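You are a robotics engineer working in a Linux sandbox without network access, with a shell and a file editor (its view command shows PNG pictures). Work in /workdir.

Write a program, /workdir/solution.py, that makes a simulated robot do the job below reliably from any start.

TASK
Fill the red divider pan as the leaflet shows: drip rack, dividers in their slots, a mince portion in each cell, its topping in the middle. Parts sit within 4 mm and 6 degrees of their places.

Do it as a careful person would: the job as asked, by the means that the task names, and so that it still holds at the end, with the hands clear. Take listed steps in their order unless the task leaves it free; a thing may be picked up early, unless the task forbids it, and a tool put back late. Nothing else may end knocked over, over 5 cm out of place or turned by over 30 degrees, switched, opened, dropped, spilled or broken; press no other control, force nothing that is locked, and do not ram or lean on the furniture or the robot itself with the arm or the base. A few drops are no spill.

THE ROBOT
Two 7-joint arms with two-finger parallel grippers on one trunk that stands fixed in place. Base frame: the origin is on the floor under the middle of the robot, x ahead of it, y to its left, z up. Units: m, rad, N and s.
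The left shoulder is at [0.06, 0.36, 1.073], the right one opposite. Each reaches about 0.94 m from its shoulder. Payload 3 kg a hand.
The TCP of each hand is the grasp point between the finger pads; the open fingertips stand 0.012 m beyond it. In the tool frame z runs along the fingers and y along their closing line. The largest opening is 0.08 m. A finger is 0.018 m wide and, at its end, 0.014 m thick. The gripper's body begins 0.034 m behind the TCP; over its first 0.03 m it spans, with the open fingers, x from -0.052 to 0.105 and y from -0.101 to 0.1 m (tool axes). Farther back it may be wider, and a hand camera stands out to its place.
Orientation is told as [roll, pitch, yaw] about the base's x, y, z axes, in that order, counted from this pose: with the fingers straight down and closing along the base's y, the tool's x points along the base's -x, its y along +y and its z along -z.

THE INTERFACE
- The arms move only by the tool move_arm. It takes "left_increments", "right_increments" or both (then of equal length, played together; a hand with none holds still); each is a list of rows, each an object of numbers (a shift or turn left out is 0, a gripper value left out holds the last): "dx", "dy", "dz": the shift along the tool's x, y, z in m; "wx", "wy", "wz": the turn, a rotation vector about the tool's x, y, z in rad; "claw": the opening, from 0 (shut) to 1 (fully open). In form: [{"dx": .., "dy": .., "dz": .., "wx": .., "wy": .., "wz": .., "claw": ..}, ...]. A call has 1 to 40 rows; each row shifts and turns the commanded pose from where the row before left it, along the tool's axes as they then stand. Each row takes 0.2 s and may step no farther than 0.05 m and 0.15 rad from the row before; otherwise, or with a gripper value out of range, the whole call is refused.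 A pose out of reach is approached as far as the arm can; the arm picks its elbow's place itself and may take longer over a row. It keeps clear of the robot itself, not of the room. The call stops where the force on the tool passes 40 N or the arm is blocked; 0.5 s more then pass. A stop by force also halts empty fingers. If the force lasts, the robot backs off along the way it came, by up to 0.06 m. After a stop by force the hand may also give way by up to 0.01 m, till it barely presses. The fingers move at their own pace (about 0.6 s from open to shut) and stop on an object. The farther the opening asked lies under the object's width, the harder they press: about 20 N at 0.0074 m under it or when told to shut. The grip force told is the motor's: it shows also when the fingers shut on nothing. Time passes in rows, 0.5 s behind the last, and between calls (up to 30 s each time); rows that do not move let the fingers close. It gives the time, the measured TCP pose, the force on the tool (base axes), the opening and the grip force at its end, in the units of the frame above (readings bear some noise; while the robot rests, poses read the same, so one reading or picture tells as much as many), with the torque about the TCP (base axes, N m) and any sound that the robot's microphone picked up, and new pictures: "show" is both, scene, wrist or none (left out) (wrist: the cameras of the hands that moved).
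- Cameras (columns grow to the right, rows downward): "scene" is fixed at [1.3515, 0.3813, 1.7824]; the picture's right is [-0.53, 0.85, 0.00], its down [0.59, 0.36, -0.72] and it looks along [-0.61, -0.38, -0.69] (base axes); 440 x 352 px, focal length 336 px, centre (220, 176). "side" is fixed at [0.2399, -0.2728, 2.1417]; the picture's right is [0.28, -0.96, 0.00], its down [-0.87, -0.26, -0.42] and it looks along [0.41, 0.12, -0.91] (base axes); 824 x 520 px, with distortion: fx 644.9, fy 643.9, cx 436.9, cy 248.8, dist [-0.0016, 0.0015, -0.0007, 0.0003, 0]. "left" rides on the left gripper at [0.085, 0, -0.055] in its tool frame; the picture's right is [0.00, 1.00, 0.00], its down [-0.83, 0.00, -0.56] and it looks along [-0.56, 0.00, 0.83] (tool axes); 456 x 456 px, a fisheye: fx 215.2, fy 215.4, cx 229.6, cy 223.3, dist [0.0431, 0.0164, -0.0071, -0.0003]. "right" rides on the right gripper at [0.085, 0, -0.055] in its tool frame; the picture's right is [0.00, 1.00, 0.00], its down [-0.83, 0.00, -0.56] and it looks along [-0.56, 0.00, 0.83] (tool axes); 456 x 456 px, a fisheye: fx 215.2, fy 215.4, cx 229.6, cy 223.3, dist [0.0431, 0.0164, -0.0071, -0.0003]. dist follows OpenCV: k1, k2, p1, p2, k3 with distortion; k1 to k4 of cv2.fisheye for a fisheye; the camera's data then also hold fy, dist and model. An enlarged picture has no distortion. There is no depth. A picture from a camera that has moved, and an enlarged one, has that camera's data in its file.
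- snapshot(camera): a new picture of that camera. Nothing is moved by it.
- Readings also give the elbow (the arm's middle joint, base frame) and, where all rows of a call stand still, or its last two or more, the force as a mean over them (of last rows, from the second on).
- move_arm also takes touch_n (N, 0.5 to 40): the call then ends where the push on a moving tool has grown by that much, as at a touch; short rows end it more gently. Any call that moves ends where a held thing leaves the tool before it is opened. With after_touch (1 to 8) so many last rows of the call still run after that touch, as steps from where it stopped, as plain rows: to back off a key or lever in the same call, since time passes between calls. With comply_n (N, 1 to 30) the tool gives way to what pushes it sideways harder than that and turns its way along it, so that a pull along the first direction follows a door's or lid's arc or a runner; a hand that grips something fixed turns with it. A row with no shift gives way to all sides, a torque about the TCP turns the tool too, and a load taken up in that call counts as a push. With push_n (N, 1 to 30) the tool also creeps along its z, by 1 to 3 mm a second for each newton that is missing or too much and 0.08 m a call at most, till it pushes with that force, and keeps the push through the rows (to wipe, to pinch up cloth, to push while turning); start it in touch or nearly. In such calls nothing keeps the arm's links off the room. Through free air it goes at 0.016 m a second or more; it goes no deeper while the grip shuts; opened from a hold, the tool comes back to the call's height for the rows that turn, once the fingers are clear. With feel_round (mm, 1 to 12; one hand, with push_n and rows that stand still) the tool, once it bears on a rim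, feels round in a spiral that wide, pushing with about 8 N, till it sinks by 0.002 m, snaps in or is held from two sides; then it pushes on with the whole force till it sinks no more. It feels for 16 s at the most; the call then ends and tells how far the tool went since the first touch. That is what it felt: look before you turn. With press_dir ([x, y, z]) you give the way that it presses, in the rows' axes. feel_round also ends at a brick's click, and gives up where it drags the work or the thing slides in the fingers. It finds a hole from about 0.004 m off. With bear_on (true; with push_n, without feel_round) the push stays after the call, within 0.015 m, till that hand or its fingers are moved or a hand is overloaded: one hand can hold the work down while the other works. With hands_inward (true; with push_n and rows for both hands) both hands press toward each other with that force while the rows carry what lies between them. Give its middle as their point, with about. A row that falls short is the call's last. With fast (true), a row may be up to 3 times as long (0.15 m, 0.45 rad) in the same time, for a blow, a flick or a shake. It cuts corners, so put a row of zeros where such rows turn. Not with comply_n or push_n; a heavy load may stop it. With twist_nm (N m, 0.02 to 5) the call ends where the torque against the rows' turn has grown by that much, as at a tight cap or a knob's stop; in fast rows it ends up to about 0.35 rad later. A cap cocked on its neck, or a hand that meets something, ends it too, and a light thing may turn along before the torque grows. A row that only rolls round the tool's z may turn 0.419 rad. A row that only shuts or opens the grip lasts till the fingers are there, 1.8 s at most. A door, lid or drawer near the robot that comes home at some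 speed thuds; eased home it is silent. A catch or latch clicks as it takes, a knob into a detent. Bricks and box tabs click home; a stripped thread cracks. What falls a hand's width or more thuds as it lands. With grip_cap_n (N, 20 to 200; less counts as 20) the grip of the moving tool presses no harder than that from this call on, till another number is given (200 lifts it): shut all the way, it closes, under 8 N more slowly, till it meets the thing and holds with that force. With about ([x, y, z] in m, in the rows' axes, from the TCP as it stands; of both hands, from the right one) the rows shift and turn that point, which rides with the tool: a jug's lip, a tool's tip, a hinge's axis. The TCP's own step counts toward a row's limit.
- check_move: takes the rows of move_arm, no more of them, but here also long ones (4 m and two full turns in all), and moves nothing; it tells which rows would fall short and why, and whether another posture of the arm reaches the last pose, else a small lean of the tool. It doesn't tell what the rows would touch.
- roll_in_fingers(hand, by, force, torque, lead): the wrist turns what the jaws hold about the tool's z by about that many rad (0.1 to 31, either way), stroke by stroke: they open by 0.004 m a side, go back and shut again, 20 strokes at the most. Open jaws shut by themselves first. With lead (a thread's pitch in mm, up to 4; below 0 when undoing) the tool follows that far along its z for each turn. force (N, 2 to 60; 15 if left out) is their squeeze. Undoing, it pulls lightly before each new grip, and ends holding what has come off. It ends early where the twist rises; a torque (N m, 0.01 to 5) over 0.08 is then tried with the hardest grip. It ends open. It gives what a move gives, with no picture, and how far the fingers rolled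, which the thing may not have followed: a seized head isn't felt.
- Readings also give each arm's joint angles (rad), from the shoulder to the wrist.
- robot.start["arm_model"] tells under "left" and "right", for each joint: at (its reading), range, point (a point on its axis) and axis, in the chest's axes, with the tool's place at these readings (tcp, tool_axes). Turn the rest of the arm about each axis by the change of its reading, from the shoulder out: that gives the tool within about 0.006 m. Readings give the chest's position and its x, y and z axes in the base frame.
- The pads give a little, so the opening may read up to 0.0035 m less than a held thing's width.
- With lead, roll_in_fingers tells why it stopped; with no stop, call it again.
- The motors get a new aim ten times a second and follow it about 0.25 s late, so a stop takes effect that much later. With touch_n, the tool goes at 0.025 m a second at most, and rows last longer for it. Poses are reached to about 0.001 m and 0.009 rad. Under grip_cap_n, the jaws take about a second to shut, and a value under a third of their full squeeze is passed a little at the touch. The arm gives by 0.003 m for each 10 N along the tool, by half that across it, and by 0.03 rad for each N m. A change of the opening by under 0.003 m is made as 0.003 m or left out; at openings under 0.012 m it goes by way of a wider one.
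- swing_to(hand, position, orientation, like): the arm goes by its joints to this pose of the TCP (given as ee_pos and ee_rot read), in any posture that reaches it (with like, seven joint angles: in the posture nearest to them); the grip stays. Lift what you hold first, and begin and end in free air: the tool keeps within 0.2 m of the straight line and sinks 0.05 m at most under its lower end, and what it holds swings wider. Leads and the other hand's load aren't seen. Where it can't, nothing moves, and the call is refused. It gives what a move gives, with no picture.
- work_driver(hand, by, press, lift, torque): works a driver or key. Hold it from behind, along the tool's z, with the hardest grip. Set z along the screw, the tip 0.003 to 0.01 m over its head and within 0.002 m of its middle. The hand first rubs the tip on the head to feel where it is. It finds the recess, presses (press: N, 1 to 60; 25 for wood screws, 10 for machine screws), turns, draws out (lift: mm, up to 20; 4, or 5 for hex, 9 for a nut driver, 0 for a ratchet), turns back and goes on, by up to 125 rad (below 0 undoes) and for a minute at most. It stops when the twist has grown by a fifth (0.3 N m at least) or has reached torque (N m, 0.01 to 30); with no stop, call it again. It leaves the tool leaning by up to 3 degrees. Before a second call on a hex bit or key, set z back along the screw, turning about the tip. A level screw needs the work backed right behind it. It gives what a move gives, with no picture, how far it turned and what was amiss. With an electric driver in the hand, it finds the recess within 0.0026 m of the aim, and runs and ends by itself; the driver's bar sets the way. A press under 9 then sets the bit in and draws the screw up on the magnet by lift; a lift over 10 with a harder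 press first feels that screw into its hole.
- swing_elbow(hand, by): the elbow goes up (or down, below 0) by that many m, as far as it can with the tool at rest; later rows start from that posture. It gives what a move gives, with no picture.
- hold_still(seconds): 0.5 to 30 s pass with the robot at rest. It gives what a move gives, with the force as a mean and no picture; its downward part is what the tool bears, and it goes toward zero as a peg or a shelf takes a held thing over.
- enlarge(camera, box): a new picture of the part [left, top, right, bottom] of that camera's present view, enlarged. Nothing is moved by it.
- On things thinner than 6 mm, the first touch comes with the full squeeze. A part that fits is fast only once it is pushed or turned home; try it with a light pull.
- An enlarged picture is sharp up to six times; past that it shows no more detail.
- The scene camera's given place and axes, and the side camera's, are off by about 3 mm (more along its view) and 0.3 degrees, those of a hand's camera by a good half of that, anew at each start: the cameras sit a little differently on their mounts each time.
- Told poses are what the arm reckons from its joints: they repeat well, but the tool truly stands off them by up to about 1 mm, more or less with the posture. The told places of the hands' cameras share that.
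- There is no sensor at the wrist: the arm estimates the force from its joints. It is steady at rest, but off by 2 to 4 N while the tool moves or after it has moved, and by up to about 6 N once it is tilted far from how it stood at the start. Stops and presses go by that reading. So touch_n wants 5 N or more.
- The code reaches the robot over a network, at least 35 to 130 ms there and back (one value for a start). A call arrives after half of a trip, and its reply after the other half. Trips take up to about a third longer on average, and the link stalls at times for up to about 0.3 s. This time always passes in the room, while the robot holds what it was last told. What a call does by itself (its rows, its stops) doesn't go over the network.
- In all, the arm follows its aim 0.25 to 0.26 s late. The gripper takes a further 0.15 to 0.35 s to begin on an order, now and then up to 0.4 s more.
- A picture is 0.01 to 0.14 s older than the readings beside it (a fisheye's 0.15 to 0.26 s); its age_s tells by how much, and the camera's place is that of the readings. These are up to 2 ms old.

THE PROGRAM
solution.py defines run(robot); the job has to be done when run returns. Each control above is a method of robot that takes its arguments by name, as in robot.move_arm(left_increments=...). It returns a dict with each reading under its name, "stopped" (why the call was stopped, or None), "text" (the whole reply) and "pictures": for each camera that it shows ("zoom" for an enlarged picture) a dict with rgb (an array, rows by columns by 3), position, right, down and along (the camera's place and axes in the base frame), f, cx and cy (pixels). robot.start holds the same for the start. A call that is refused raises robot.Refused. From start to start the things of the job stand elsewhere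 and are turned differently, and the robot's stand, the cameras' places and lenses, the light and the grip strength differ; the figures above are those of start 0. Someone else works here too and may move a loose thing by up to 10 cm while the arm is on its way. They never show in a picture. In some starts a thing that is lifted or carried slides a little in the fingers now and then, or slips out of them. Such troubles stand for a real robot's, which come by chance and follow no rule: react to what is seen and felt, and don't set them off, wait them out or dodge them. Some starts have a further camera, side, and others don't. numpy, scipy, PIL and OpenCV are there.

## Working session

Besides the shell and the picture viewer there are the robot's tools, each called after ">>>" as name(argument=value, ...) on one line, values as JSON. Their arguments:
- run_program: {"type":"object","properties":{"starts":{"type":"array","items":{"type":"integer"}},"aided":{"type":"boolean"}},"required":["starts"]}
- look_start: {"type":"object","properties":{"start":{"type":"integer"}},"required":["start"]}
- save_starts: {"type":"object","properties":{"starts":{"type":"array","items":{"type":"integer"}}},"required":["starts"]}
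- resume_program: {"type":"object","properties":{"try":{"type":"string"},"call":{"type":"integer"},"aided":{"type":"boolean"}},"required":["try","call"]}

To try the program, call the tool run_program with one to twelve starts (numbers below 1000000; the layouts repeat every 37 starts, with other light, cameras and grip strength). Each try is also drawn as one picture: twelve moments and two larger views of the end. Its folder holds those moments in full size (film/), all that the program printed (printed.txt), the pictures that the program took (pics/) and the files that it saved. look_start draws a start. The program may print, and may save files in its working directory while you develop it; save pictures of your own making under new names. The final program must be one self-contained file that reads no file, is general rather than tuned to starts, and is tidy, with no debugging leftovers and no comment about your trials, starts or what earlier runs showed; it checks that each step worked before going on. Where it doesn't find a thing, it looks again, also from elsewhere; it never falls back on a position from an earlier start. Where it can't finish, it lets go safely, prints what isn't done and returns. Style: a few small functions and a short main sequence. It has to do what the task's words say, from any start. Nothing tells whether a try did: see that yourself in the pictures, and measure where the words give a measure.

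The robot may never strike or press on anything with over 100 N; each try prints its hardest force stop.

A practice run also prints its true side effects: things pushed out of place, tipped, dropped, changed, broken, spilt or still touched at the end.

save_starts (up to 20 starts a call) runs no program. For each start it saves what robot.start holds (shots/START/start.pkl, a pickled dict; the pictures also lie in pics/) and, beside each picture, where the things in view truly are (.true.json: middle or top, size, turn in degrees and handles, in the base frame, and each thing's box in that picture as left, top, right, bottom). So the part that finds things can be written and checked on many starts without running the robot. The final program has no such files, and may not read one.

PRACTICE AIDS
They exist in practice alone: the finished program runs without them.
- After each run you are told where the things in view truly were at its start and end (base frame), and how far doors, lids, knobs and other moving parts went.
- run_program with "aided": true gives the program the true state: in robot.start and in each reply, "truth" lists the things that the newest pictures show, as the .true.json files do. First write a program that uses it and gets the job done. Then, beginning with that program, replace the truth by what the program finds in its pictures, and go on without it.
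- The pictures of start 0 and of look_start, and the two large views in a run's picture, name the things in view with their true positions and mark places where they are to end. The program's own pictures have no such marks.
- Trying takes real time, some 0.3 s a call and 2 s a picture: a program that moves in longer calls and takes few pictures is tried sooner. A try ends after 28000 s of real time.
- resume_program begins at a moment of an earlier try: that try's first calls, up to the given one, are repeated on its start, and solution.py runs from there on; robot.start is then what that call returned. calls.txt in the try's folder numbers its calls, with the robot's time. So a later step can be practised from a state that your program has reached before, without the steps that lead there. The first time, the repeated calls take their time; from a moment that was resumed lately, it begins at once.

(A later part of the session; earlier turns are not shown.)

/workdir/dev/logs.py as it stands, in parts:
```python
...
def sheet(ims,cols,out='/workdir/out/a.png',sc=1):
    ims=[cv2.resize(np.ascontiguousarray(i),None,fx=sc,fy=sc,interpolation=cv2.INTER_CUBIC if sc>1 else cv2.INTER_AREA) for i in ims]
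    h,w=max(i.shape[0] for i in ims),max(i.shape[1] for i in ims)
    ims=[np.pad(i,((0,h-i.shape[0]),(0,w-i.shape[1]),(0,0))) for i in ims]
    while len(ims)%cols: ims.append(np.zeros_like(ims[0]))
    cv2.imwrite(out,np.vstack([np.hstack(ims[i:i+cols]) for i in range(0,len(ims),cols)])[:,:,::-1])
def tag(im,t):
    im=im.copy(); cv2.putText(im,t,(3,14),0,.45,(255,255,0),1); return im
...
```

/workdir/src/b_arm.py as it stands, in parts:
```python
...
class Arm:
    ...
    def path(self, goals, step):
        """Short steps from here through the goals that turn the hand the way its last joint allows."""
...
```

>>> run_program(starts=[107,108,109,110,111,112,113,114,115,116,117,118])

```text
start 107: the program ran to its end; ended at 828 s after 367 calls; force stops 0; side effects: none; picture: runs/045_start107/film.png
truly, at the start (base frame, m): red divider pan middle [0.64, 0.085, 0.953], turned -90.0 degrees; drip rack middle [0.665, 0.36, 0.964], turned -90.0 degrees; pan divider middle [0.573, 0.415, 0.946], turned -90.0 degrees; pan divider middle [0.573, 0.28, 0.946], turned -90.0 degrees; pan divider middle [0.53, 0.35, 0.946], turned -90.0 degrees; mince portion middle [0.665, -0.102, 0.943], turned -88.0 degrees; onion slice middle [0.49, -0.209, 0.922], turned -65.0 degrees; mince portion middle [0.665, -0.178, 0.943], turned -93.0 degrees; green pepper ring middle [0.495, -0.102, 0.923], turned 35.0 degrees; mince portion middle [0.665, -0.254, 0.943], turned -89.0 degrees; boiled egg slice middle [0.509, -0.372, 0.923], turned 92.0 degrees; mince portion middle [0.665, -0.33, 0.943], turned -91.0 degrees; orange pepper ring middle [0.496, 0.0, 0.924], turned 121.0 degrees; long yellow board middle [0.615, 0.06, 0.922], turned -90.0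 degrees; bamboo lid middle [0.868, 0.402, 1.014], turned -85.0 degrees; wooden spatula middle [0.89, -0.26, 0.916], turned -6.0 degrees
truly, at the end (base frame, m): red divider pan middle [0.647, 0.085, 0.953], turned -90.0 degrees; drip rack middle [0.648, 0.085, 0.968], turned -90.0 degrees; pan divider middle [0.645, 0.03, 0.959], turned -1.0 degrees; pan divider middle [0.646, 0.139, 0.959], turned 0.0 degrees; pan divider middle [0.646, 0.085, 0.959], turned 0.0 degrees; mince portion middle [0.645, 0.005, 0.956], turned -91.0 degrees; onion slice middle [0.647, 0.167, 0.982], turned -168.0 degrees; mince portion middle [0.646, 0.165, 0.956], turned 90.0 degrees; green pepper ring middle [0.646, 0.111, 0.982], turned -12.0 degrees; mince portion middle [0.647, 0.111, 0.956], turned -90.0 degrees; boiled egg slice middle [0.647, 0.057, 0.982], turned -102.0 degrees; mince portion middle [0.646, 0.056, 0.956], turned -91.0 degrees; orange pepper ring middle [0.646, 0.003, 0.982], turned -127.0 degrees; trivet middle [0.575, -0.53, 0.919], turned -85.0 degrees
truly, parts that move: right base cupboard door turns from 0 (shut) to 108 (open) degrees: 0 at the start, 0 to 0 on the way, 0 at the end; top drawer slides from 0 (shut) to 475 (open) mm: 0 at the start, 0 to 0 on the way, 0 at the end

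start 108: the program ran to its end; ended at 954 s after 286 calls; force stops 0; side effects: none; picture: runs/045_start108/film.png
truly, at the start (base frame, m): red divider pan middle [0.632, 0.249, 0.953], turned -91.0 degrees; drip rack middle [0.66, 0.615, 0.96], turned -108.0 degrees; pan divider middle [0.568, 0.579, 0.946], turned -91.0 degrees; pan divider middle [0.566, 0.444, 0.946], turned -91.0 degrees; pan divider middle [0.524, 0.515, 0.946], turned -91.0 degrees; mince portion middle [0.703, 0.059, 0.943], turned 97.0 degrees; onion slice middle [0.551, -0.059, 0.927], turned 142.0 degrees; mince portion middle [0.654, -0.015, 0.943], turned -94.0 degrees; green pepper ring middle [0.555, 0.039, 0.927], turned -60.0 degrees; mince portion middle [0.654, -0.091, 0.943], turned -90.0 degrees; boiled egg slice middle [0.521, -0.15, 0.927], turned 7.0 degrees; mince portion middle [0.653, -0.167, 0.943], turned -92.0 degrees; orange pepper ring middle [0.508, 0.161, 0.927], turned 97.0 degrees; trivet middle [0.575, -0.38, 0.919], turned -85.0 degrees; long yellow board middle [0.606, 0.224, 0.922], turned -91.0 degrees; wooden spatula middle [0.89, -0.11, 0.916], turned -6.0 degrees
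truly, at the end (base frame, m): red divider pan middle [0.634, 0.249, 0.953], turned -91.0 degrees; drip rack middle [0.635, 0.249, 0.968], turned -91.0 degrees; pan divider middle [0.568, 0.579, 0.946], turned -91.0 degrees; pan divider middle [0.634, 0.304, 0.959], turned 0.0 degrees; pan divider middle [0.523, 0.469, 0.958], turned -76.0 degrees; mince portion middle [0.703, 0.059, 0.943], turned 97.0 degrees; onion slice middle [0.551, -0.059, 0.927], turned 142.0 degrees; mince portion middle [0.654, -0.015, 0.943], turned -94.0 degrees; green pepper ring middle [0.555, 0.039, 0.927], turned -60.0 degrees; mince portion middle [0.654, -0.091, 0.943], turned -90.0 degrees; boiled egg slice middle [0.521, -0.15, 0.927], turned 7.0 degrees; mince portion middle [0.653, -0.167, 0.943], turned -92.0 degrees; orange pepper ring middle [0.508, 0.161, 0.927], turned 97.0 degrees; trivet middle [0.575, -0.38, 0.919], turned -85.0 degrees; dial middle [0.54, -0.73, 0.958], turned to 0.0 degrees (shut 0.0, open 355.0); kitchen timer middle [0.54, -0.73, 0.927], turned -105.0 degrees
truly, parts that move: dial turns from 0 (shut) to 355 (open) degrees: 0 at the start, 0 to 0 on the way, 0 at the end; oven door turns from 0 (shut) to 88 (open) degrees: 0 at the start, 0 to 0 on the way, 0 at the end
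Not done: the divider at +0 mm along the pan isn't at its place
Not done: the divider at -54 mm along the pan isn't at its place
Not done: the mince at +82 mm along the pan isn't at its place
Not done: the mince at +28 mm along the pan isn't at its place
Not done: the mince at -28 mm along the pan isn't at its place
Not done: the mince at -82 mm along the pan isn't at its place
Not done: the onion at +82 mm along the pan isn't at its place
Not done: the green pepper at +28 mm along the pan isn't at its place
Not done: the egg at -28 mm along the pan isn't at its place
Not done: the orange pepper at -82 mm along the pan isn't at its place

start 109: the program ran to its end; ended at 867 s after 289 calls; force stops 0; side effects: none; picture: runs/045_start109/film.png
truly, at the start (base frame, m): red divider pan middle [0.74, 0.135, 0.953], turned -90.0 degrees; drip rack middle [0.765, 0.41, 0.964], turned -90.0 degrees; pan divider middle [0.673, 0.465, 0.946], turned -90.0 degrees; pan divider middle [0.673, 0.33, 0.946], turned -90.0 degrees; pan divider middle [0.63, 0.4, 0.946], turned -90.0 degrees; mince portion middle [0.765, -0.052, 0.943], turned -88.0 degrees; onion slice middle [0.629, -0.201, 0.927], turned 159.0 degrees; mince portion middle [0.765, -0.128, 0.943], turned -93.0 degrees; green pepper ring middle [0.601, 0.156, 0.926], turned 63.0 degrees; mince portion middle [0.765, -0.204, 0.943], turned -89.0 degrees; boiled egg slice middle [0.631, -0.02, 0.927], turned 171.0 degrees; mince portion middle [0.765, -0.28, 0.943], turned -91.0 degrees; orange pepper ring middle [0.633, 0.058, 0.927], turned -12.0 degrees; long yellow board middle [0.715, 0.11, 0.922], turned -90.0 degrees; trivet middle [0.675, -0.48, 0.919], turned -85.0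 degrees
truly, at the end (base frame, m): red divider pan middle [0.743, 0.135, 0.953], turned -90.0 degrees; drip rack middle [0.744, 0.135, 0.968], turned -89.0 degrees; pan divider middle [0.744, 0.081, 0.959], turned 0.0 degrees; pan divider middle [0.744, 0.19, 0.959], turned 0.0 degrees; pan divider middle [0.744, 0.136, 0.959], turned 0.0 degrees; mince portion middle [0.765, -0.052, 0.943], turned -88.0 degrees; onion slice middle [0.629, -0.201, 0.927], turned 159.0 degrees; mince portion middle [0.742, 0.216, 0.956], turned -90.0 degrees; green pepper ring middle [0.601, 0.155, 0.926], turned 60.0 degrees; mince portion middle [0.737, -0.022, 0.982], turned -90.0 degrees; boiled egg slice middle [0.631, -0.02, 0.927], turned 171.0 degrees; mince portion middle [0.765, -0.28, 0.943], turned -91.0 degrees; orange pepper ring middle [0.633, 0.058, 0.927], turned -12.0 degrees; trivet middle [0.675, -0.48, 0.919], turned -85.0 degrees
Not done: the mince at +28 mm along the pan isn't at its place
Not done: the mince at -28 mm along the pan isn't at its place
Not done: the mince at -82 mm along the pan isn't at its place
Not done: the onion at +82 mm along the pan isn't at its place
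Not done: the green pepper at +28 mm along the pan isn't at its place
Not done: the egg at -28 mm along the pan isn't at its place
Not done: the orange pepper at -82 mm along the pan isn't at its place

start 110: the program ran to its end; ended at 533 s after 260 calls; force stops 0; side effects: none; picture: runs/045_start110/film.png
truly, at the start (base frame, m): red divider pan middle [0.69, 0.235, 0.953], turned -90.0 degrees; drip rack middle [0.715, 0.51, 0.964], turned -90.0 degrees; pan divider middle [0.623, 0.565, 0.946], turned -90.0 degrees; pan divider middle [0.623, 0.43, 0.946], turned -90.0 degrees; pan divider middle [0.58, 0.5, 0.946], turned -90.0 degrees; mince portion middle [0.794, 0.028, 0.938], turned 167.0 degrees; onion slice middle [0.577, -0.066, 0.927], turned 155.0 degrees; mince portion middle [0.68, -0.024, 0.943], turned 87.0 degrees; green pepper ring middle [0.564, 0.134, 0.927], turned 84.0 degrees; mince portion middle [0.715, -0.104, 0.943], turned -89.0 degrees; boiled egg slice middle [0.561, -0.195, 0.927], turned 30.0 degrees; mince portion middle [0.715, -0.18, 0.943], turned -91.0 degrees; orange pepper ring middle [0.564, 0.005, 0.927], turned 100.0 degrees; long yellow board middle [0.665, 0.21, 0.922], turned -90.0 degrees; trivet middle [0.625, -0.38, 0.919], turned -85.0 degrees
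truly, at the end (base frame, m): red divider pan middle [0.698, 0.234, 0.953], turned -90.0 degrees; drip rack middle [0.698, 0.234, 0.968], turned -90.0 degrees; pan divider middle [0.697, 0.179, 0.959], turned 0.0 degrees; pan divider middle [0.697, 0.288, 0.959], turned 0.0 degrees; pan divider middle [0.697, 0.233, 0.959], turned 0.0 degrees; mince portion middle [0.697, 0.152, 0.956], turned -91.0 degrees; onion slice middle [0.698, 0.317, 0.982], turned 153.0 degrees; mince portion middle [0.697, 0.314, 0.956], turned 90.0 degrees; green pepper ring middle [0.698, 0.262, 0.982], turned 10.0 degrees; mince portion middle [0.698, 0.261, 0.956], turned 90.0 degrees; boiled egg slice middle [0.698, 0.205, 0.982], turned 31.0 degrees; mince portion middle [0.697, 0.206, 0.956], turned -90.0 degrees; orange pepper ring middle [0.698, 0.15, 0.982], turned 86.0 degrees; trivet middle [0.625, -0.38, 0.919], turned -85.0 degrees; dial middle [0.59, -0.73, 0.958], turned to 0.0 degrees (shut 0.0, open 355.0); kitchen timer middle [0.59, -0.73, 0.927], turned -105.0 degrees
truly, parts that move: dial turns from 0 (shut) to 355 (open) degrees: 0 at the start, 0 to 0 on the way, 0 at the end; top drawer slides from 0 (shut) to 475 (open) mm: 0 at the start, 0 to 0 on the way, 0 at the end

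start 111: the program ran to its end; ended at 715 s after 301 calls; force stops 0; side effects: none; picture: runs/045_start111/film.png
truly, at the start (base frame, m): red divider pan middle [0.74, 0.135, 0.953], turned -90.0 degrees; drip rack middle [0.765, 0.41, 0.964], turned -90.0 degrees; pan divider middle [0.673, 0.465, 0.946], turned -90.0 degrees; pan divider middle [0.673, 0.33, 0.946], turned -90.0 degrees; pan divider middle [0.63, 0.4, 0.946], turned -90.0 degrees; mince portion middle [0.765, -0.052, 0.943], turned -88.0 degrees; onion slice middle [0.685, -0.214, 0.927], turned -7.0 degrees; mince portion middle [0.765, -0.128, 0.943], turned -93.0 degrees; green pepper ring middle [0.632, 0.203, 0.927], turned 77.0 degrees; mince portion middle [0.647, -0.112, 0.943], turned 96.0 degrees; boiled egg slice middle [0.627, -0.318, 0.924], turned -17.0 degrees; mince portion middle [0.765, -0.28, 0.943], turned -91.0 degrees; orange pepper ring middle [0.632, 0.104, 0.927], turned 108.0 degrees; long yellow board middle [0.715, 0.11, 0.922], turned -90.0 degrees; bamboo lid middle [0.968, 0.452, 1.014], turned -85.0 degrees
truly, at the end (base frame, m): red divider pan middle [0.741, 0.135, 0.953], turned -90.0 degrees; drip rack middle [0.739, 0.135, 0.968], turned 90.0 degrees; pan divider middle [0.741, 0.081, 0.959], turned 0.0 degrees; pan divider middle [0.742, 0.19, 0.959], turned 0.0 degrees; pan divider middle [0.742, 0.135, 0.959], turned 0.0 degrees; mince portion middle [0.741, 0.054, 0.956], turned -90.0 degrees; onion slice middle [0.74, 0.217, 0.982], turned 99.0 degrees; mince portion middle [0.739, 0.162, 0.956], turned -90.0 degrees; green pepper ring middle [0.741, 0.163, 0.982], turned 17.0 degrees; mince portion middle [0.739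, 0.216, 0.956], turned 90.0 degrees; boiled egg slice middle [0.741, 0.107, 0.982], turned 117.0 degrees; mince portion middle [0.74, 0.108, 0.956], turned -90.0 degrees; orange pepper ring middle [0.74, 0.053, 0.982], turned 32.0 degrees; trivet middle [0.675, -0.48, 0.919], turned -85.0 degrees
truly, parts that move: top drawer slides from 0 (shut) to 475 (open) mm: 0 at the start, 0 to 0 on the way, 0 at the end

start 112: the program ran to its end; ended at 758 s after 308 calls; force stops 0; side effects: none; picture: runs/045_start112/film.png
truly, at the start (base frame, m): red divider pan middle [0.685, 0.068, 0.953], turned 91.0 degrees; drip rack middle [0.793, 0.43, 0.96], turned 108.0 degrees; pan divider middle [0.673, 0.415, 0.946], turned -90.0 degrees; pan divider middle [0.673, 0.28, 0.946], turned -90.0 degrees; pan divider middle [0.63, 0.35, 0.946], turned -90.0 degrees; mince portion middle [0.765, -0.102, 0.943], turned -88.0 degrees; onion slice middle [0.679, -0.298, 0.927], turned 159.0 degrees; mince portion middle [0.765, -0.178, 0.943], turned -93.0 degrees; green pepper ring middle [0.798, 0.113, 0.927], turned 128.0 degrees; mince portion middle [0.765, -0.254, 0.943], turned -89.0 degrees; boiled egg slice middle [0.591, -0.264, 0.922], turned -17.0 degrees; mince portion middle [0.765, -0.33, 0.943], turned -91.0 degrees; orange pepper ring middle [0.797, -0.037, 0.927], turned -37.0 degrees; trivet middle [0.675, -0.53, 0.919], turned -85.0 degrees; long yellow board middle [0.715, 0.06, 0.922], turned -90.0 degrees
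truly, at the end (base frame, m): red divider pan middle [0.681, 0.07, 0.953], turned 90.0 degrees; drip rack middle [0.681, 0.069, 0.968], turned 90.0 degrees; pan divider middle [0.682, 0.015, 0.959], turned 0.0 degrees; pan divider middle [0.681, 0.124, 0.959], turned 0.0 degrees; pan divider middle [0.682, 0.07, 0.959], turned 0.0 degrees; mince portion middle [0.681, 0.149, 0.956], turned -90.0 degrees; onion slice middle [0.682, 0.152, 0.982], turned -171.0 degrees; mince portion middle [0.682, 0.095, 0.956], turned -91.0 degrees; green pepper ring middle [0.682, 0.098, 0.982], turned -143.0 degrees; mince portion middle [0.681, 0.04, 0.956], turned -91.0 degrees; boiled egg slice middle [0.681, 0.042, 0.982], turned -77.0 degrees; mince portion middle [0.68, -0.012, 0.956], turned -90.0 degrees; orange pepper ring middle [0.681, -0.012, 0.982], turned -82.0 degrees; trivet middle [0.675, -0.53, 0.919], turned -85.0 degrees

start 113: the program ran to its end; ended at 908 s after 352 calls; force stops 0; side effects: none; picture: runs/045_start113/film.png
truly, at the start (base frame, m): red divider pan middle [0.69, 0.085, 0.953], turned -90.0 degrees; drip rack middle [0.744, 0.389, 0.964], turned -109.0 degrees; pan divider middle [0.623, 0.415, 0.946], turned -90.0 degrees; pan divider middle [0.623, 0.28, 0.946], turned -90.0 degrees; pan divider middle [0.58, 0.35, 0.946], turned -90.0 degrees; mince portion middle [0.715, -0.102, 0.943], turned -88.0 degrees; onion slice middle [0.591, -0.174, 0.927], turned 150.0 degrees; mince portion middle [0.715, -0.178, 0.943], turned -93.0 degrees; green pepper ring middle [0.548, -0.018, 0.924], turned -159.0 degrees; mince portion middle [0.715, -0.254, 0.943], turned -89.0 degrees; boiled egg slice middle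 [0.573, -0.315, 0.927], turned -95.0 degrees; mince portion middle [0.715, -0.33, 0.943], turned -91.0 degrees; orange pepper ring middle [0.57, 0.057, 0.927], turned -86.0 degrees; long yellow board middle [0.665, 0.06, 0.922], turned -90.0 degrees; trivet middle [0.625, -0.53, 0.919], turned -85.0 degrees; wooden spatula middle [0.94, -0.26, 0.916], turned -6.0 degrees
truly, at the end (base frame, m): red divider pan middle [0.694, 0.087, 0.953], turned -91.0 degrees; drip rack middle [0.695, 0.087, 0.968], turned -90.0 degrees; pan divider middle [0.695, 0.032, 0.959], turned -1.0 degrees; pan divider middle [0.694, 0.141, 0.959], turned -1.0 degrees; pan divider middle [0.695, 0.086, 0.959], turned -1.0 degrees; mince portion middle [0.692, 0.005, 0.956], turned -90.0 degrees; onion slice middle [0.695, 0.169, 0.982], turned 150.0 degrees; mince portion middle [0.694, 0.168, 0.956], turned 89.0 degrees; green pepper ring middle [0.694, 0.114, 0.982], turned 139.0 degrees; mince portion middle [0.693, 0.113, 0.956], turned -91.0 degrees; boiled egg slice middle [0.695, 0.06, 0.982], turned -48.0 degrees; mince portion middle [0.694, 0.057, 0.956], turned -91.0 degrees; orange pepper ring middle [0.693, 0.005, 0.982], turned -163.0 degrees; trivet middle [0.625, -0.53, 0.919], turned -85.0 degrees
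truly, parts that move: right base cupboard door turns from 0 (shut) to 108 (open) degrees: 0 at the start, 0 to 0 on the way, 0 at the end

start 114: the program ran to its end; ended at 696 s after 273 calls; force stops 0; side effects: none; picture: runs/045_start114/film.png
truly, at the start (base frame, m): red divider pan middle [0.79, 0.085, 0.953], turned -90.0 degrees; drip rack middle [0.845, 0.45, 0.96], turned -108.0 degrees; pan divider middle [0.723, 0.415, 0.946], turned -90.0 degrees; pan divider middle [0.723, 0.28, 0.946], turned -90.0 degrees; pan divider middle [0.68, 0.35, 0.946], turned -90.0 degrees; mince portion middle [0.896, -0.087, 0.937], turned -9.0 degrees; onion slice middle [0.669, -0.284, 0.927], turned -14.0 degrees; mince portion middle [0.815, -0.178, 0.943], turned -93.0 degrees; green pepper ring middle [0.705, -0.102, 0.927], turned -90.0 degrees; mince portion middle [0.848, -0.28, 0.943], turned 34.0 degrees; boiled egg slice middle [0.642, -0.084, 0.923], turned 9.0 degrees; mince portion middle [0.674, -0.382, 0.937], turned 82.0 degrees; orange pepper ring middle [0.676, -0.168, 0.927], turned 20.0 degrees; long yellow board middle [0.765, 0.06, 0.922], turned -90.0 degrees
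truly, at the end (base frame, m): red divider pan middle [0.791, 0.088, 0.953], turned -90.0 degrees; drip rack middle [0.79, 0.089, 0.968], turned 90.0 degrees; pan divider middle [0.792, 0.034, 0.959], turned 0.0 degrees; pan divider middle [0.793, 0.143, 0.959], turned 0.0 degrees; pan divider middle [0.792, 0.088, 0.959], turned 0.0 degrees; mince portion middle [0.791, 0.007, 0.956], turned -89.0 degrees; onion slice middle [0.791, 0.171, 0.982], turned 103.0 degrees; mince portion middle [0.79, 0.17, 0.956], turned -90.0 degrees; green pepper ring middle [0.792, 0.116, 0.982], turned 175.0 degrees; mince portion middle [0.79, 0.116, 0.956], turned 90.0 degrees; boiled egg slice middle [0.791, 0.06, 0.982], turned 97.0 degrees; mince portion middle [0.789, 0.06, 0.956], turned -91.0 degrees; orange pepper ring middle [0.792, 0.007, 0.982], turned 25.0 degrees
truly, parts that move: top drawer slides from 0 (shut) to 475 (open) mm: 0 at the start, 0 to 0 on the way, 0 at the end; right base cupboard door turns from 0 (shut) to 108 (open) degrees: 0 at the start, 0 to 0 on the way, 0 at the end

start 115: the program ran to its end; ended at 640 s after 290 calls; force stops 0; side effects: none; picture: runs/045_start115/film.png
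truly, at the start (base frame, m): red divider pan middle [0.566, 0.032, 0.953], turned 178.0 degrees; drip rack middle [0.615, 0.36, 0.964], turned -90.0 degrees; pan divider middle [0.523, 0.415, 0.946], turned -90.0 degrees; pan divider middle [0.523, 0.28, 0.946], turned -90.0 degrees; pan divider middle [0.48, 0.35, 0.946], turned -90.0 degrees; mince portion middle [0.615, -0.102, 0.943], turned -88.0 degrees; onion slice middle [0.505, -0.254, 0.927], turned -90.0 degrees; mince portion middle [0.56, -0.18, 0.943], turned 107.0 degrees; green pepper ring middle [0.486, -0.068, 0.927], turned 12.0 degrees; mince portion middle [0.615, -0.254, 0.943], turned -89.0 degrees; boiled egg slice middle [0.461, -0.33, 0.927], turned 38.0 degrees; mince portion middle [0.615, -0.33, 0.943], turned -91.0 degrees; orange pepper ring middle [0.44, -0.199, 0.922], turned -82.0 degrees; long yellow board middle [0.565, 0.06, 0.922], turned -90.0 degrees; bamboo lid middle [0.818, 0.403, 1.014], turned -85.0 degrees; white pot middle [0.814, 0.403, 0.955], turned -90.0 degrees
truly, at the end (base frame, m): red divider pan middle [0.58, 0.025, 0.953], turned 178.0 degrees; drip rack middle [0.58, 0.025, 0.968], turned 178.0 degrees; pan divider middle [0.634, 0.024, 0.959], turned -92.0 degrees; pan divider middle [0.524, 0.027, 0.959], turned -92.0 degrees; pan divider middle [0.579, 0.026, 0.959], turned -92.0 degrees; mince portion middle [0.495, 0.029, 0.956], turned -2.0 degrees; onion slice middle [0.496, 0.028, 0.982], turned -152.0 degrees; mince portion middle [0.55, 0.028, 0.956], turned 177.0 degrees; green pepper ring middle [0.552, 0.027, 0.982], turned 114.0 degrees; mince portion middle [0.606, 0.025, 0.956], turned -3.0 degrees; boiled egg slice middle [0.607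, 0.025, 0.982], turned 90.0 degrees; mince portion middle [0.661, 0.023, 0.956], turned -2.0 degrees; orange pepper ring middle [0.661, 0.021, 0.982], turned -100.0 degrees; trivet middle [0.525, -0.53, 0.919], turned -85.0 degrees
truly, parts that move: top drawer slides from 0 (shut) to 475 (open) mm: 0 at the start, 0 to 0 on the way, 0 at the end

start 116: the program ran to its end; ended at 607 s after 277 calls; force stops 0; side effects: none; picture: runs/045_start116/film.png
truly, at the start (base frame, m): red divider pan middle [0.74, 0.185, 0.953], turned -90.0 degrees; drip rack middle [0.765, 0.46, 0.964], turned -90.0 degrees; pan divider middle [0.673, 0.515, 0.946], turned -90.0 degrees; pan divider middle [0.673, 0.38, 0.946], turned -90.0 degrees; pan divider middle [0.63, 0.45, 0.946], turned -90.0 degrees; mince portion middle [0.765, -0.002, 0.943], turned -88.0 degrees; onion slice middle [0.594, -0.173, 0.923], turned 32.0 degrees; mince portion middle [0.765, -0.078, 0.943], turned -93.0 degrees; green pepper ring middle [0.643, 0.116, 0.927], turned 155.0 degrees; mince portion middle [0.765, -0.154, 0.943], turned -89.0 degrees; boiled egg slice middle [0.638, -0.241, 0.927], turned -5.0 degrees; mince portion middle [0.765, -0.23, 0.943], turned -91.0 degrees; orange pepper ring middle [0.629, -0.058, 0.927], turned 16.0 degrees; long yellow board middle [0.715, 0.16, 0.922], turned -90.0 degrees; trivet middle [0.675, -0.43, 0.919], turned -85.0 degrees; wooden spatula middle [0.99, -0.16, 0.916], turned -6.0 degrees
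truly, at the end (base frame, m): red divider pan middle [0.739, 0.188, 0.953], turned -91.0 degrees; drip rack middle [0.74, 0.188, 0.968], turned -90.0 degrees; pan divider middle [0.74, 0.134, 0.959], turned -1.0 degrees; pan divider middle [0.741, 0.243, 0.959], turned 0.0 degrees; pan divider middle [0.74, 0.189, 0.959], turned -1.0 degrees; mince portion middle [0.739, 0.107, 0.956], turned -90.0 degrees; onion slice middle [0.739, 0.272, 0.982], turned 133.0 degrees; mince portion middle [0.739, 0.269, 0.956], turned -91.0 degrees; green pepper ring middle [0.74, 0.216, 0.982], turned 62.0 degrees; mince portion middle [0.739, 0.217, 0.956], turned -91.0 degrees; boiled egg slice middle [0.738, 0.161, 0.982], turned 130.0 degrees; mince portion middle [0.739, 0.16, 0.956], turned -90.0 degrees; orange pepper ring middle [0.738, 0.106, 0.982], turned 0.0 degrees; trivet middle [0.675, -0.43, 0.919], turned -85.0 degrees
truly, parts that move: top drawer slides from 0 (shut) to 475 (open) mm: 0 at the start, 0 to 0 on the way, 0 at the end

start 117: the program ran to its end; ended at 643 s after 281 calls; force stops 0; side effects: none; picture: runs/045_start117/film.png
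truly, at the start (base frame, m): red divider pan middle [0.623, 0.058, 0.953], turned -90.0 degrees; drip rack middle [0.65, 0.333, 0.964], turned -90.0 degrees; pan divider middle [0.558, 0.388, 0.946], turned -90.0 degrees; pan divider middle [0.558, 0.253, 0.946], turned -90.0 degrees; pan divider middle [0.515, 0.324, 0.946], turned -90.0 degrees; mince portion middle [0.518, -0.173, 0.943], turned -131.0 degrees; onion slice middle [0.681, -0.126, 0.927], turned 140.0 degrees; mince portion middle [0.688, -0.205, 0.943], turned 101.0 degrees; green pepper ring middle [0.498, 0.057, 0.927], turned -2.0 degrees; mince portion middle [0.646, -0.281, 0.943], turned -89.0 degrees; boiled egg slice middle [0.512, -0.365, 0.927], turned 30.0 degrees; mince portion middle [0.646, -0.357, 0.943], turned -91.0 degrees; orange pepper ring middle [0.497, -0.087, 0.927], turned 115.0 degrees; long yellow board middle [0.598, 0.033, 0.922], turned -90.0 degrees; bamboo lid middle [0.868, 0.352, 1.014], turned -85.0 degrees; white pot middle [0.864, 0.353, 0.955], turned -90.0 degrees
truly, at the end (base frame, m): red divider pan middle [0.628, 0.058, 0.953], turned -91.0 degrees; drip rack middle [0.629, 0.059, 0.968], turned -90.0 degrees; pan divider middle [0.627, 0.004, 0.959], turned -1.0 degrees; pan divider middle [0.628, 0.113, 0.959], turned 0.0 degrees; pan divider middle [0.628, 0.058, 0.959], turned -1.0 degrees; mince portion middle [0.629, 0.14, 0.956], turned -91.0 degrees; onion slice middle [0.63, 0.141, 0.982], turned 78.0 degrees; mince portion middle [0.628, 0.086, 0.956], turned 89.0 degrees; green pepper ring middle [0.628, 0.087, 0.982], turned -79.0 degrees; mince portion middle [0.627, 0.031, 0.956], turned -91.0 degrees; boiled egg slice middle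 [0.629, 0.03, 0.982], turned 178.0 degrees; mince portion middle [0.626, -0.022, 0.956], turned -90.0 degrees; orange pepper ring middle [0.628, -0.024, 0.982], turned 130.0 degrees; trivet middle [0.575, -0.58, 0.919], turned -85.0 degrees
truly, parts that move: top drawer slides from 0 (shut) to 475 (open) mm: 0 at the start, 0 to 0 on the way, 0 at the end; right base cupboard door turns from 0 (shut) to 108 (open) degrees: 0 at the start, 0 to 0 on the way, 0 at the end

start 118: the program ran to its end; ended at 617 s after 290 calls; force stops 0; side effects: none; picture: runs/045_start118/film.png
truly, at the start (base frame, m): red divider pan middle [0.71, 0.235, 0.953], turned 150.0 degrees; drip rack middle [0.812, 0.558, 0.961], turned -98.0 degrees; pan divider middle [0.673, 0.565, 0.946], turned -90.0 degrees; pan divider middle [0.673, 0.43, 0.946], turned -90.0 degrees; pan divider middle [0.63, 0.5, 0.946], turned -90.0 degrees; mince portion middle [0.765, 0.048, 0.943], turned -88.0 degrees; onion slice middle [0.598, -0.093, 0.924], turned -49.0 degrees; mince portion middle [0.765, -0.028, 0.943], turned -93.0 degrees; green pepper ring middle [0.613, 0.028, 0.927], turned -101.0 degrees; mince portion middle [0.765, -0.104, 0.943], turned -89.0 degrees; boiled egg slice middle [0.65, -0.215, 0.925], turned 81.0 degrees; mince portion middle [0.765, -0.18, 0.943], turned -91.0 degrees; orange pepper ring middle [0.662, -0.097, 0.927], turned -87.0 degrees; long yellow board middle [0.715, 0.21, 0.922], turned -90.0 degrees; trivet middle [0.675, -0.38, 0.919], turned -85.0 degrees
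truly, at the end (base frame, m): red divider pan middle [0.696, 0.223, 0.953], turned 152.0 degrees; drip rack middle [0.697, 0.223, 0.968], turned 153.0 degrees; pan divider middle [0.745, 0.199, 0.959], turned -117.0 degrees; pan divider middle [0.648, 0.248, 0.959], turned -118.0 degrees; pan divider middle [0.696, 0.224, 0.959], turned -118.0 degrees; mince portion middle [0.623, 0.26, 0.956], turned 151.0 degrees; onion slice middle [0.624, 0.261, 0.982], turned 90.0 degrees; mince portion middle [0.671, 0.234, 0.956], turned 152.0 degrees; green pepper ring middle [0.671, 0.235, 0.982], turned -53.0 degrees; mince portion middle [0.72, 0.211, 0.956], turned -28.0 degrees; boiled egg slice middle [0.72, 0.211, 0.982], turned -169.0 degrees; mince portion middle [0.769, 0.185, 0.956], turned -28.0 degrees; orange pepper ring middle [0.768, 0.184, 0.982], turned -26.0 degrees; trivet middle [0.675, -0.38, 0.919], turned -85.0 degrees; dial middle [0.64, -0.73, 0.958], turned to 0.0 degrees (shut 0.0, open 355.0)
truly, parts that move: dial turns from 0 (shut) to 355 (open) degrees: 0 at the start, 0 to 0 on the way, 0 at the end; top drawer slides from 0 (shut) to 475 (open) mm: 0 at the start, 0 to 0 on the way, 0 at the end
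```

View /workdir/runs/045_start108/film.png

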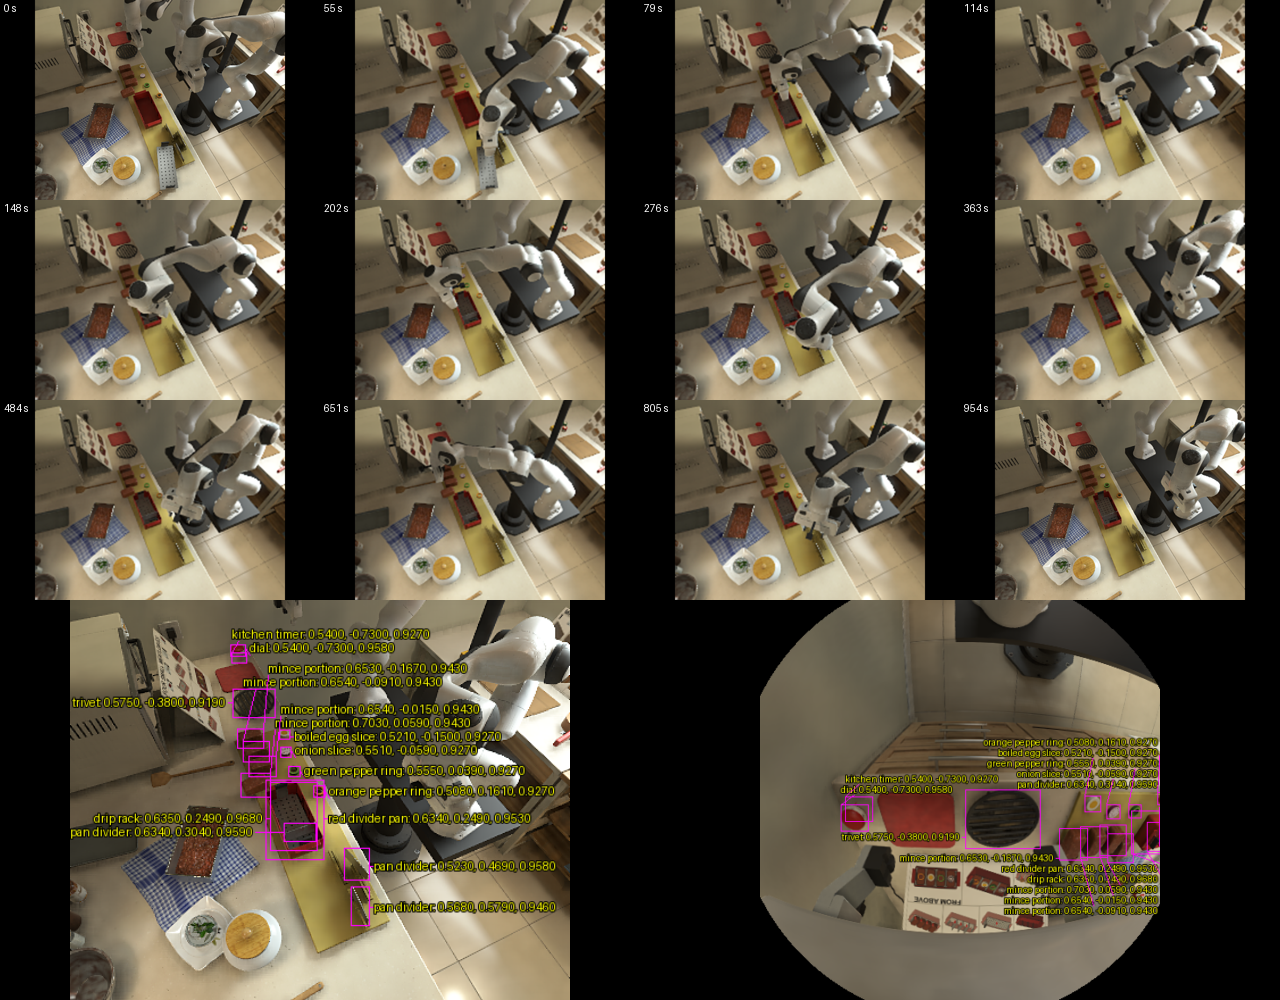

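View /workdir/runs/045_start109/film.png

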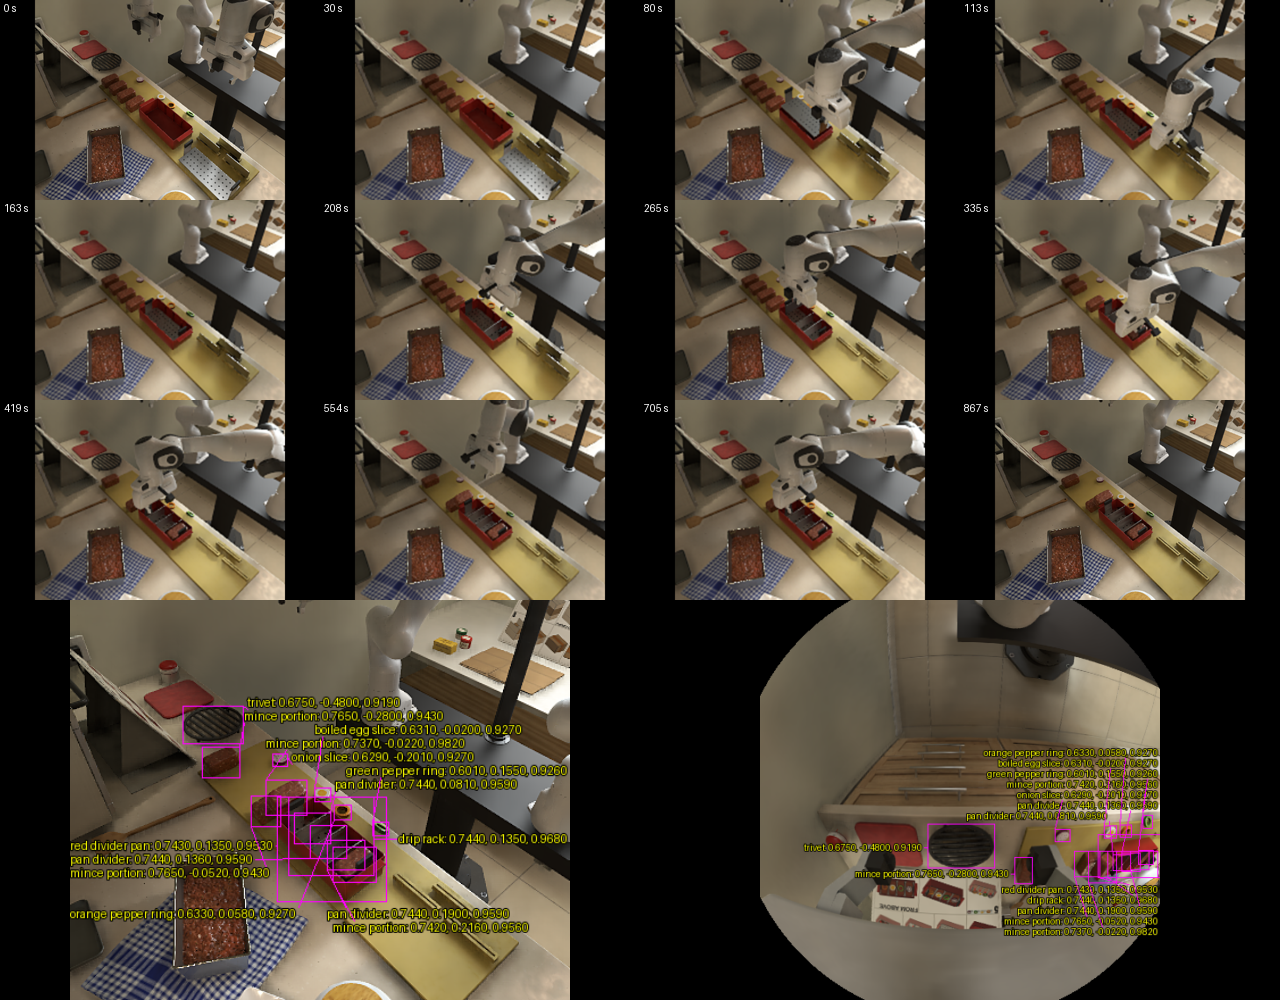

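```bash
cd /workdir; cp solution.py out/solution_045.py; cp -r src out/src_045; for s in 108 109; do ls runs/045_start$s/pics | grep png | tr '\n' ' ' | cut -c1-900; echo; grep -v "move_arm$" runs/045_start$s/calls.txt | head -20; done
```

```text
000_left.png 000_right.png 000_scene.png 000_side.png 004_left.png 007_left.png 009_left.png 012_left.png 015_left.png 023_left.png 034_left.png 037_left.png 045_left.png 057_left.png 060_left.png 071_left.png 074_left.png 077_left.png 079_left.png 082_left.png 085_left.png 087_left.png 090_left.png 092_left.png 095_left.png 097_left.png 100_left.png 102_left.png 104_left.png 107_left.png 109_left.png 111_left.png 114_left.png 116_left.png 118_left.png 121_left.png 123_left.png 125_left.png 128_left.png 130_left.png 133_left.png 136_right.png 139_right.png 141_right.png 143_right.png 147_left.png 149_left.png 152_left.png 154_left.png 156_left.png 158_left.png 161_left.png 163_left.png 165_left.png 167_left.png 169_left.png 172_left.png 174_left.png 176_left.png 178_left.png 180_left.png 183_left.png 185_left.png 187_left.png 192_left.png 195_left.png 197_left.png 199_left.png 201_left.p

157 501.5 s swing_to
218 722.8 s swing_to
283 943.2 s swing_to
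000_left.png 000_right.png 000_scene.png 000_side.png 004_left.png 006_left.png 010_left.png 014_right.png 019_left.png 027_left.png 039_left.png 042_left.png 053_left.png 055_left.png 058_left.png 062_right.png 066_left.png 068_left.png 071_left.png 078_left.png 090_left.png 092_left.png 099_left.png 111_left.png 113_left.png 120_left.png 131_left.png 133_left.png 147_left.png 157_left.png 165_left.png 169_right.png 184_right.png 186_right.png 188_right.png 192_left.png 194_left.png 196_left.png 199_left.png 201_left.png 203_left.png 207_right.png 209_right.png 211_right.png 214_right.png 216_right.png 219_left.png 222_left.png 224_left.png 226_left.png 228_left.png 235_right.png 237_right.png 239_right.png 242_right.png 245_left.png 247_left.png 250_left.png 252_left.png 254_left.png 256_left.png 258_left.png 261_left.png 263_left.png 265_left.png 267_left.png 270_right.png 273_right.p

111 298.8 s hold_still
114 302.6 s hold_still
117 306.3 s hold_still
143 361.9 s hold_still
146 365.5 s hold_still
195 524.4 s swing_to
288 865.6 s swing_to
```

```bash
cd /workdir; cat > dev/pics.py <<'EOF'
import sys,glob; sys.path.insert(0,'/workdir/dev')
from logs import *
ims=[tag(cv2.imread(glob.glob(f'/workdir/runs/{sys.argv[1]}/pics/{int(i):03d}_*.png')[0])[30:380,:,::-1],i) for i in sys.argv[2:]]
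sheet(ims,4)
EOF
python dev/pics.py 045_start108 60 71 74 77 79 82 85 87; cp out/a.png out/b.png; python dev/pics.py 045_start109 133 147 157 165 169 184 186 192; sed -n 58,73p runs/045_start108/calls.txt | tr '\n' ';'; echo; sed -n 132,170p runs/045_start109/calls.txt | tr '\n' ';'
```

```text
58 145.3 s move_arm;59 147.8 s move_arm;60 149.4 s move_arm;61 152.0 s move_arm;62 153.6 s move_arm;63 155.9 s move_arm;64 157.5 s move_arm;65 181.5 s move_arm;66 183.2 s move_arm;67 185.6 s move_arm;68 187.3 s move_arm;69 191.5 s move_arm;70 193.1 s move_arm;71 195.4 s move_arm;72 197.1 s move_arm;73 201.6 s move_arm;
132 335.3 s move_arm;133 336.4 s move_arm;134 337.3 s move_arm;135 339.5 s move_arm;136 341.1 s move_arm;137 347.7 s move_arm;138 355.0 s move_arm;139 356.6 s move_arm;140 357.8 s move_arm;141 359.2 s move_arm;142 360.5 s move_arm;143 361.9 s hold_still;144 362.9 s move_arm;145 364.1 s move_arm;146 365.5 s hold_still;147 366.4 s move_arm;148 369.2 s move_arm;149 370.4 s move_arm;150 371.5 s move_arm;151 372.5 s move_arm;152 375.5 s move_arm;153 377.1 s move_arm;154 382.1 s move_arm;155 383.9 s move_arm;156 386.4 s move_arm;157 388.1 s move_arm;158 393.6 s move_arm;159 397.4 s move_arm;160 399.0 s move_arm;161 401.5 s move_arm;162 403.2 s move_arm;163 417.6 s move_arm;164 419.3 s move_arm;165 423.8 s move_arm;166 425.4 s move_arm;167 428.1 s move_arm;168 429.8 s move_arm;169 432.3 s move_arm;170 433.9 s move_arm;
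```

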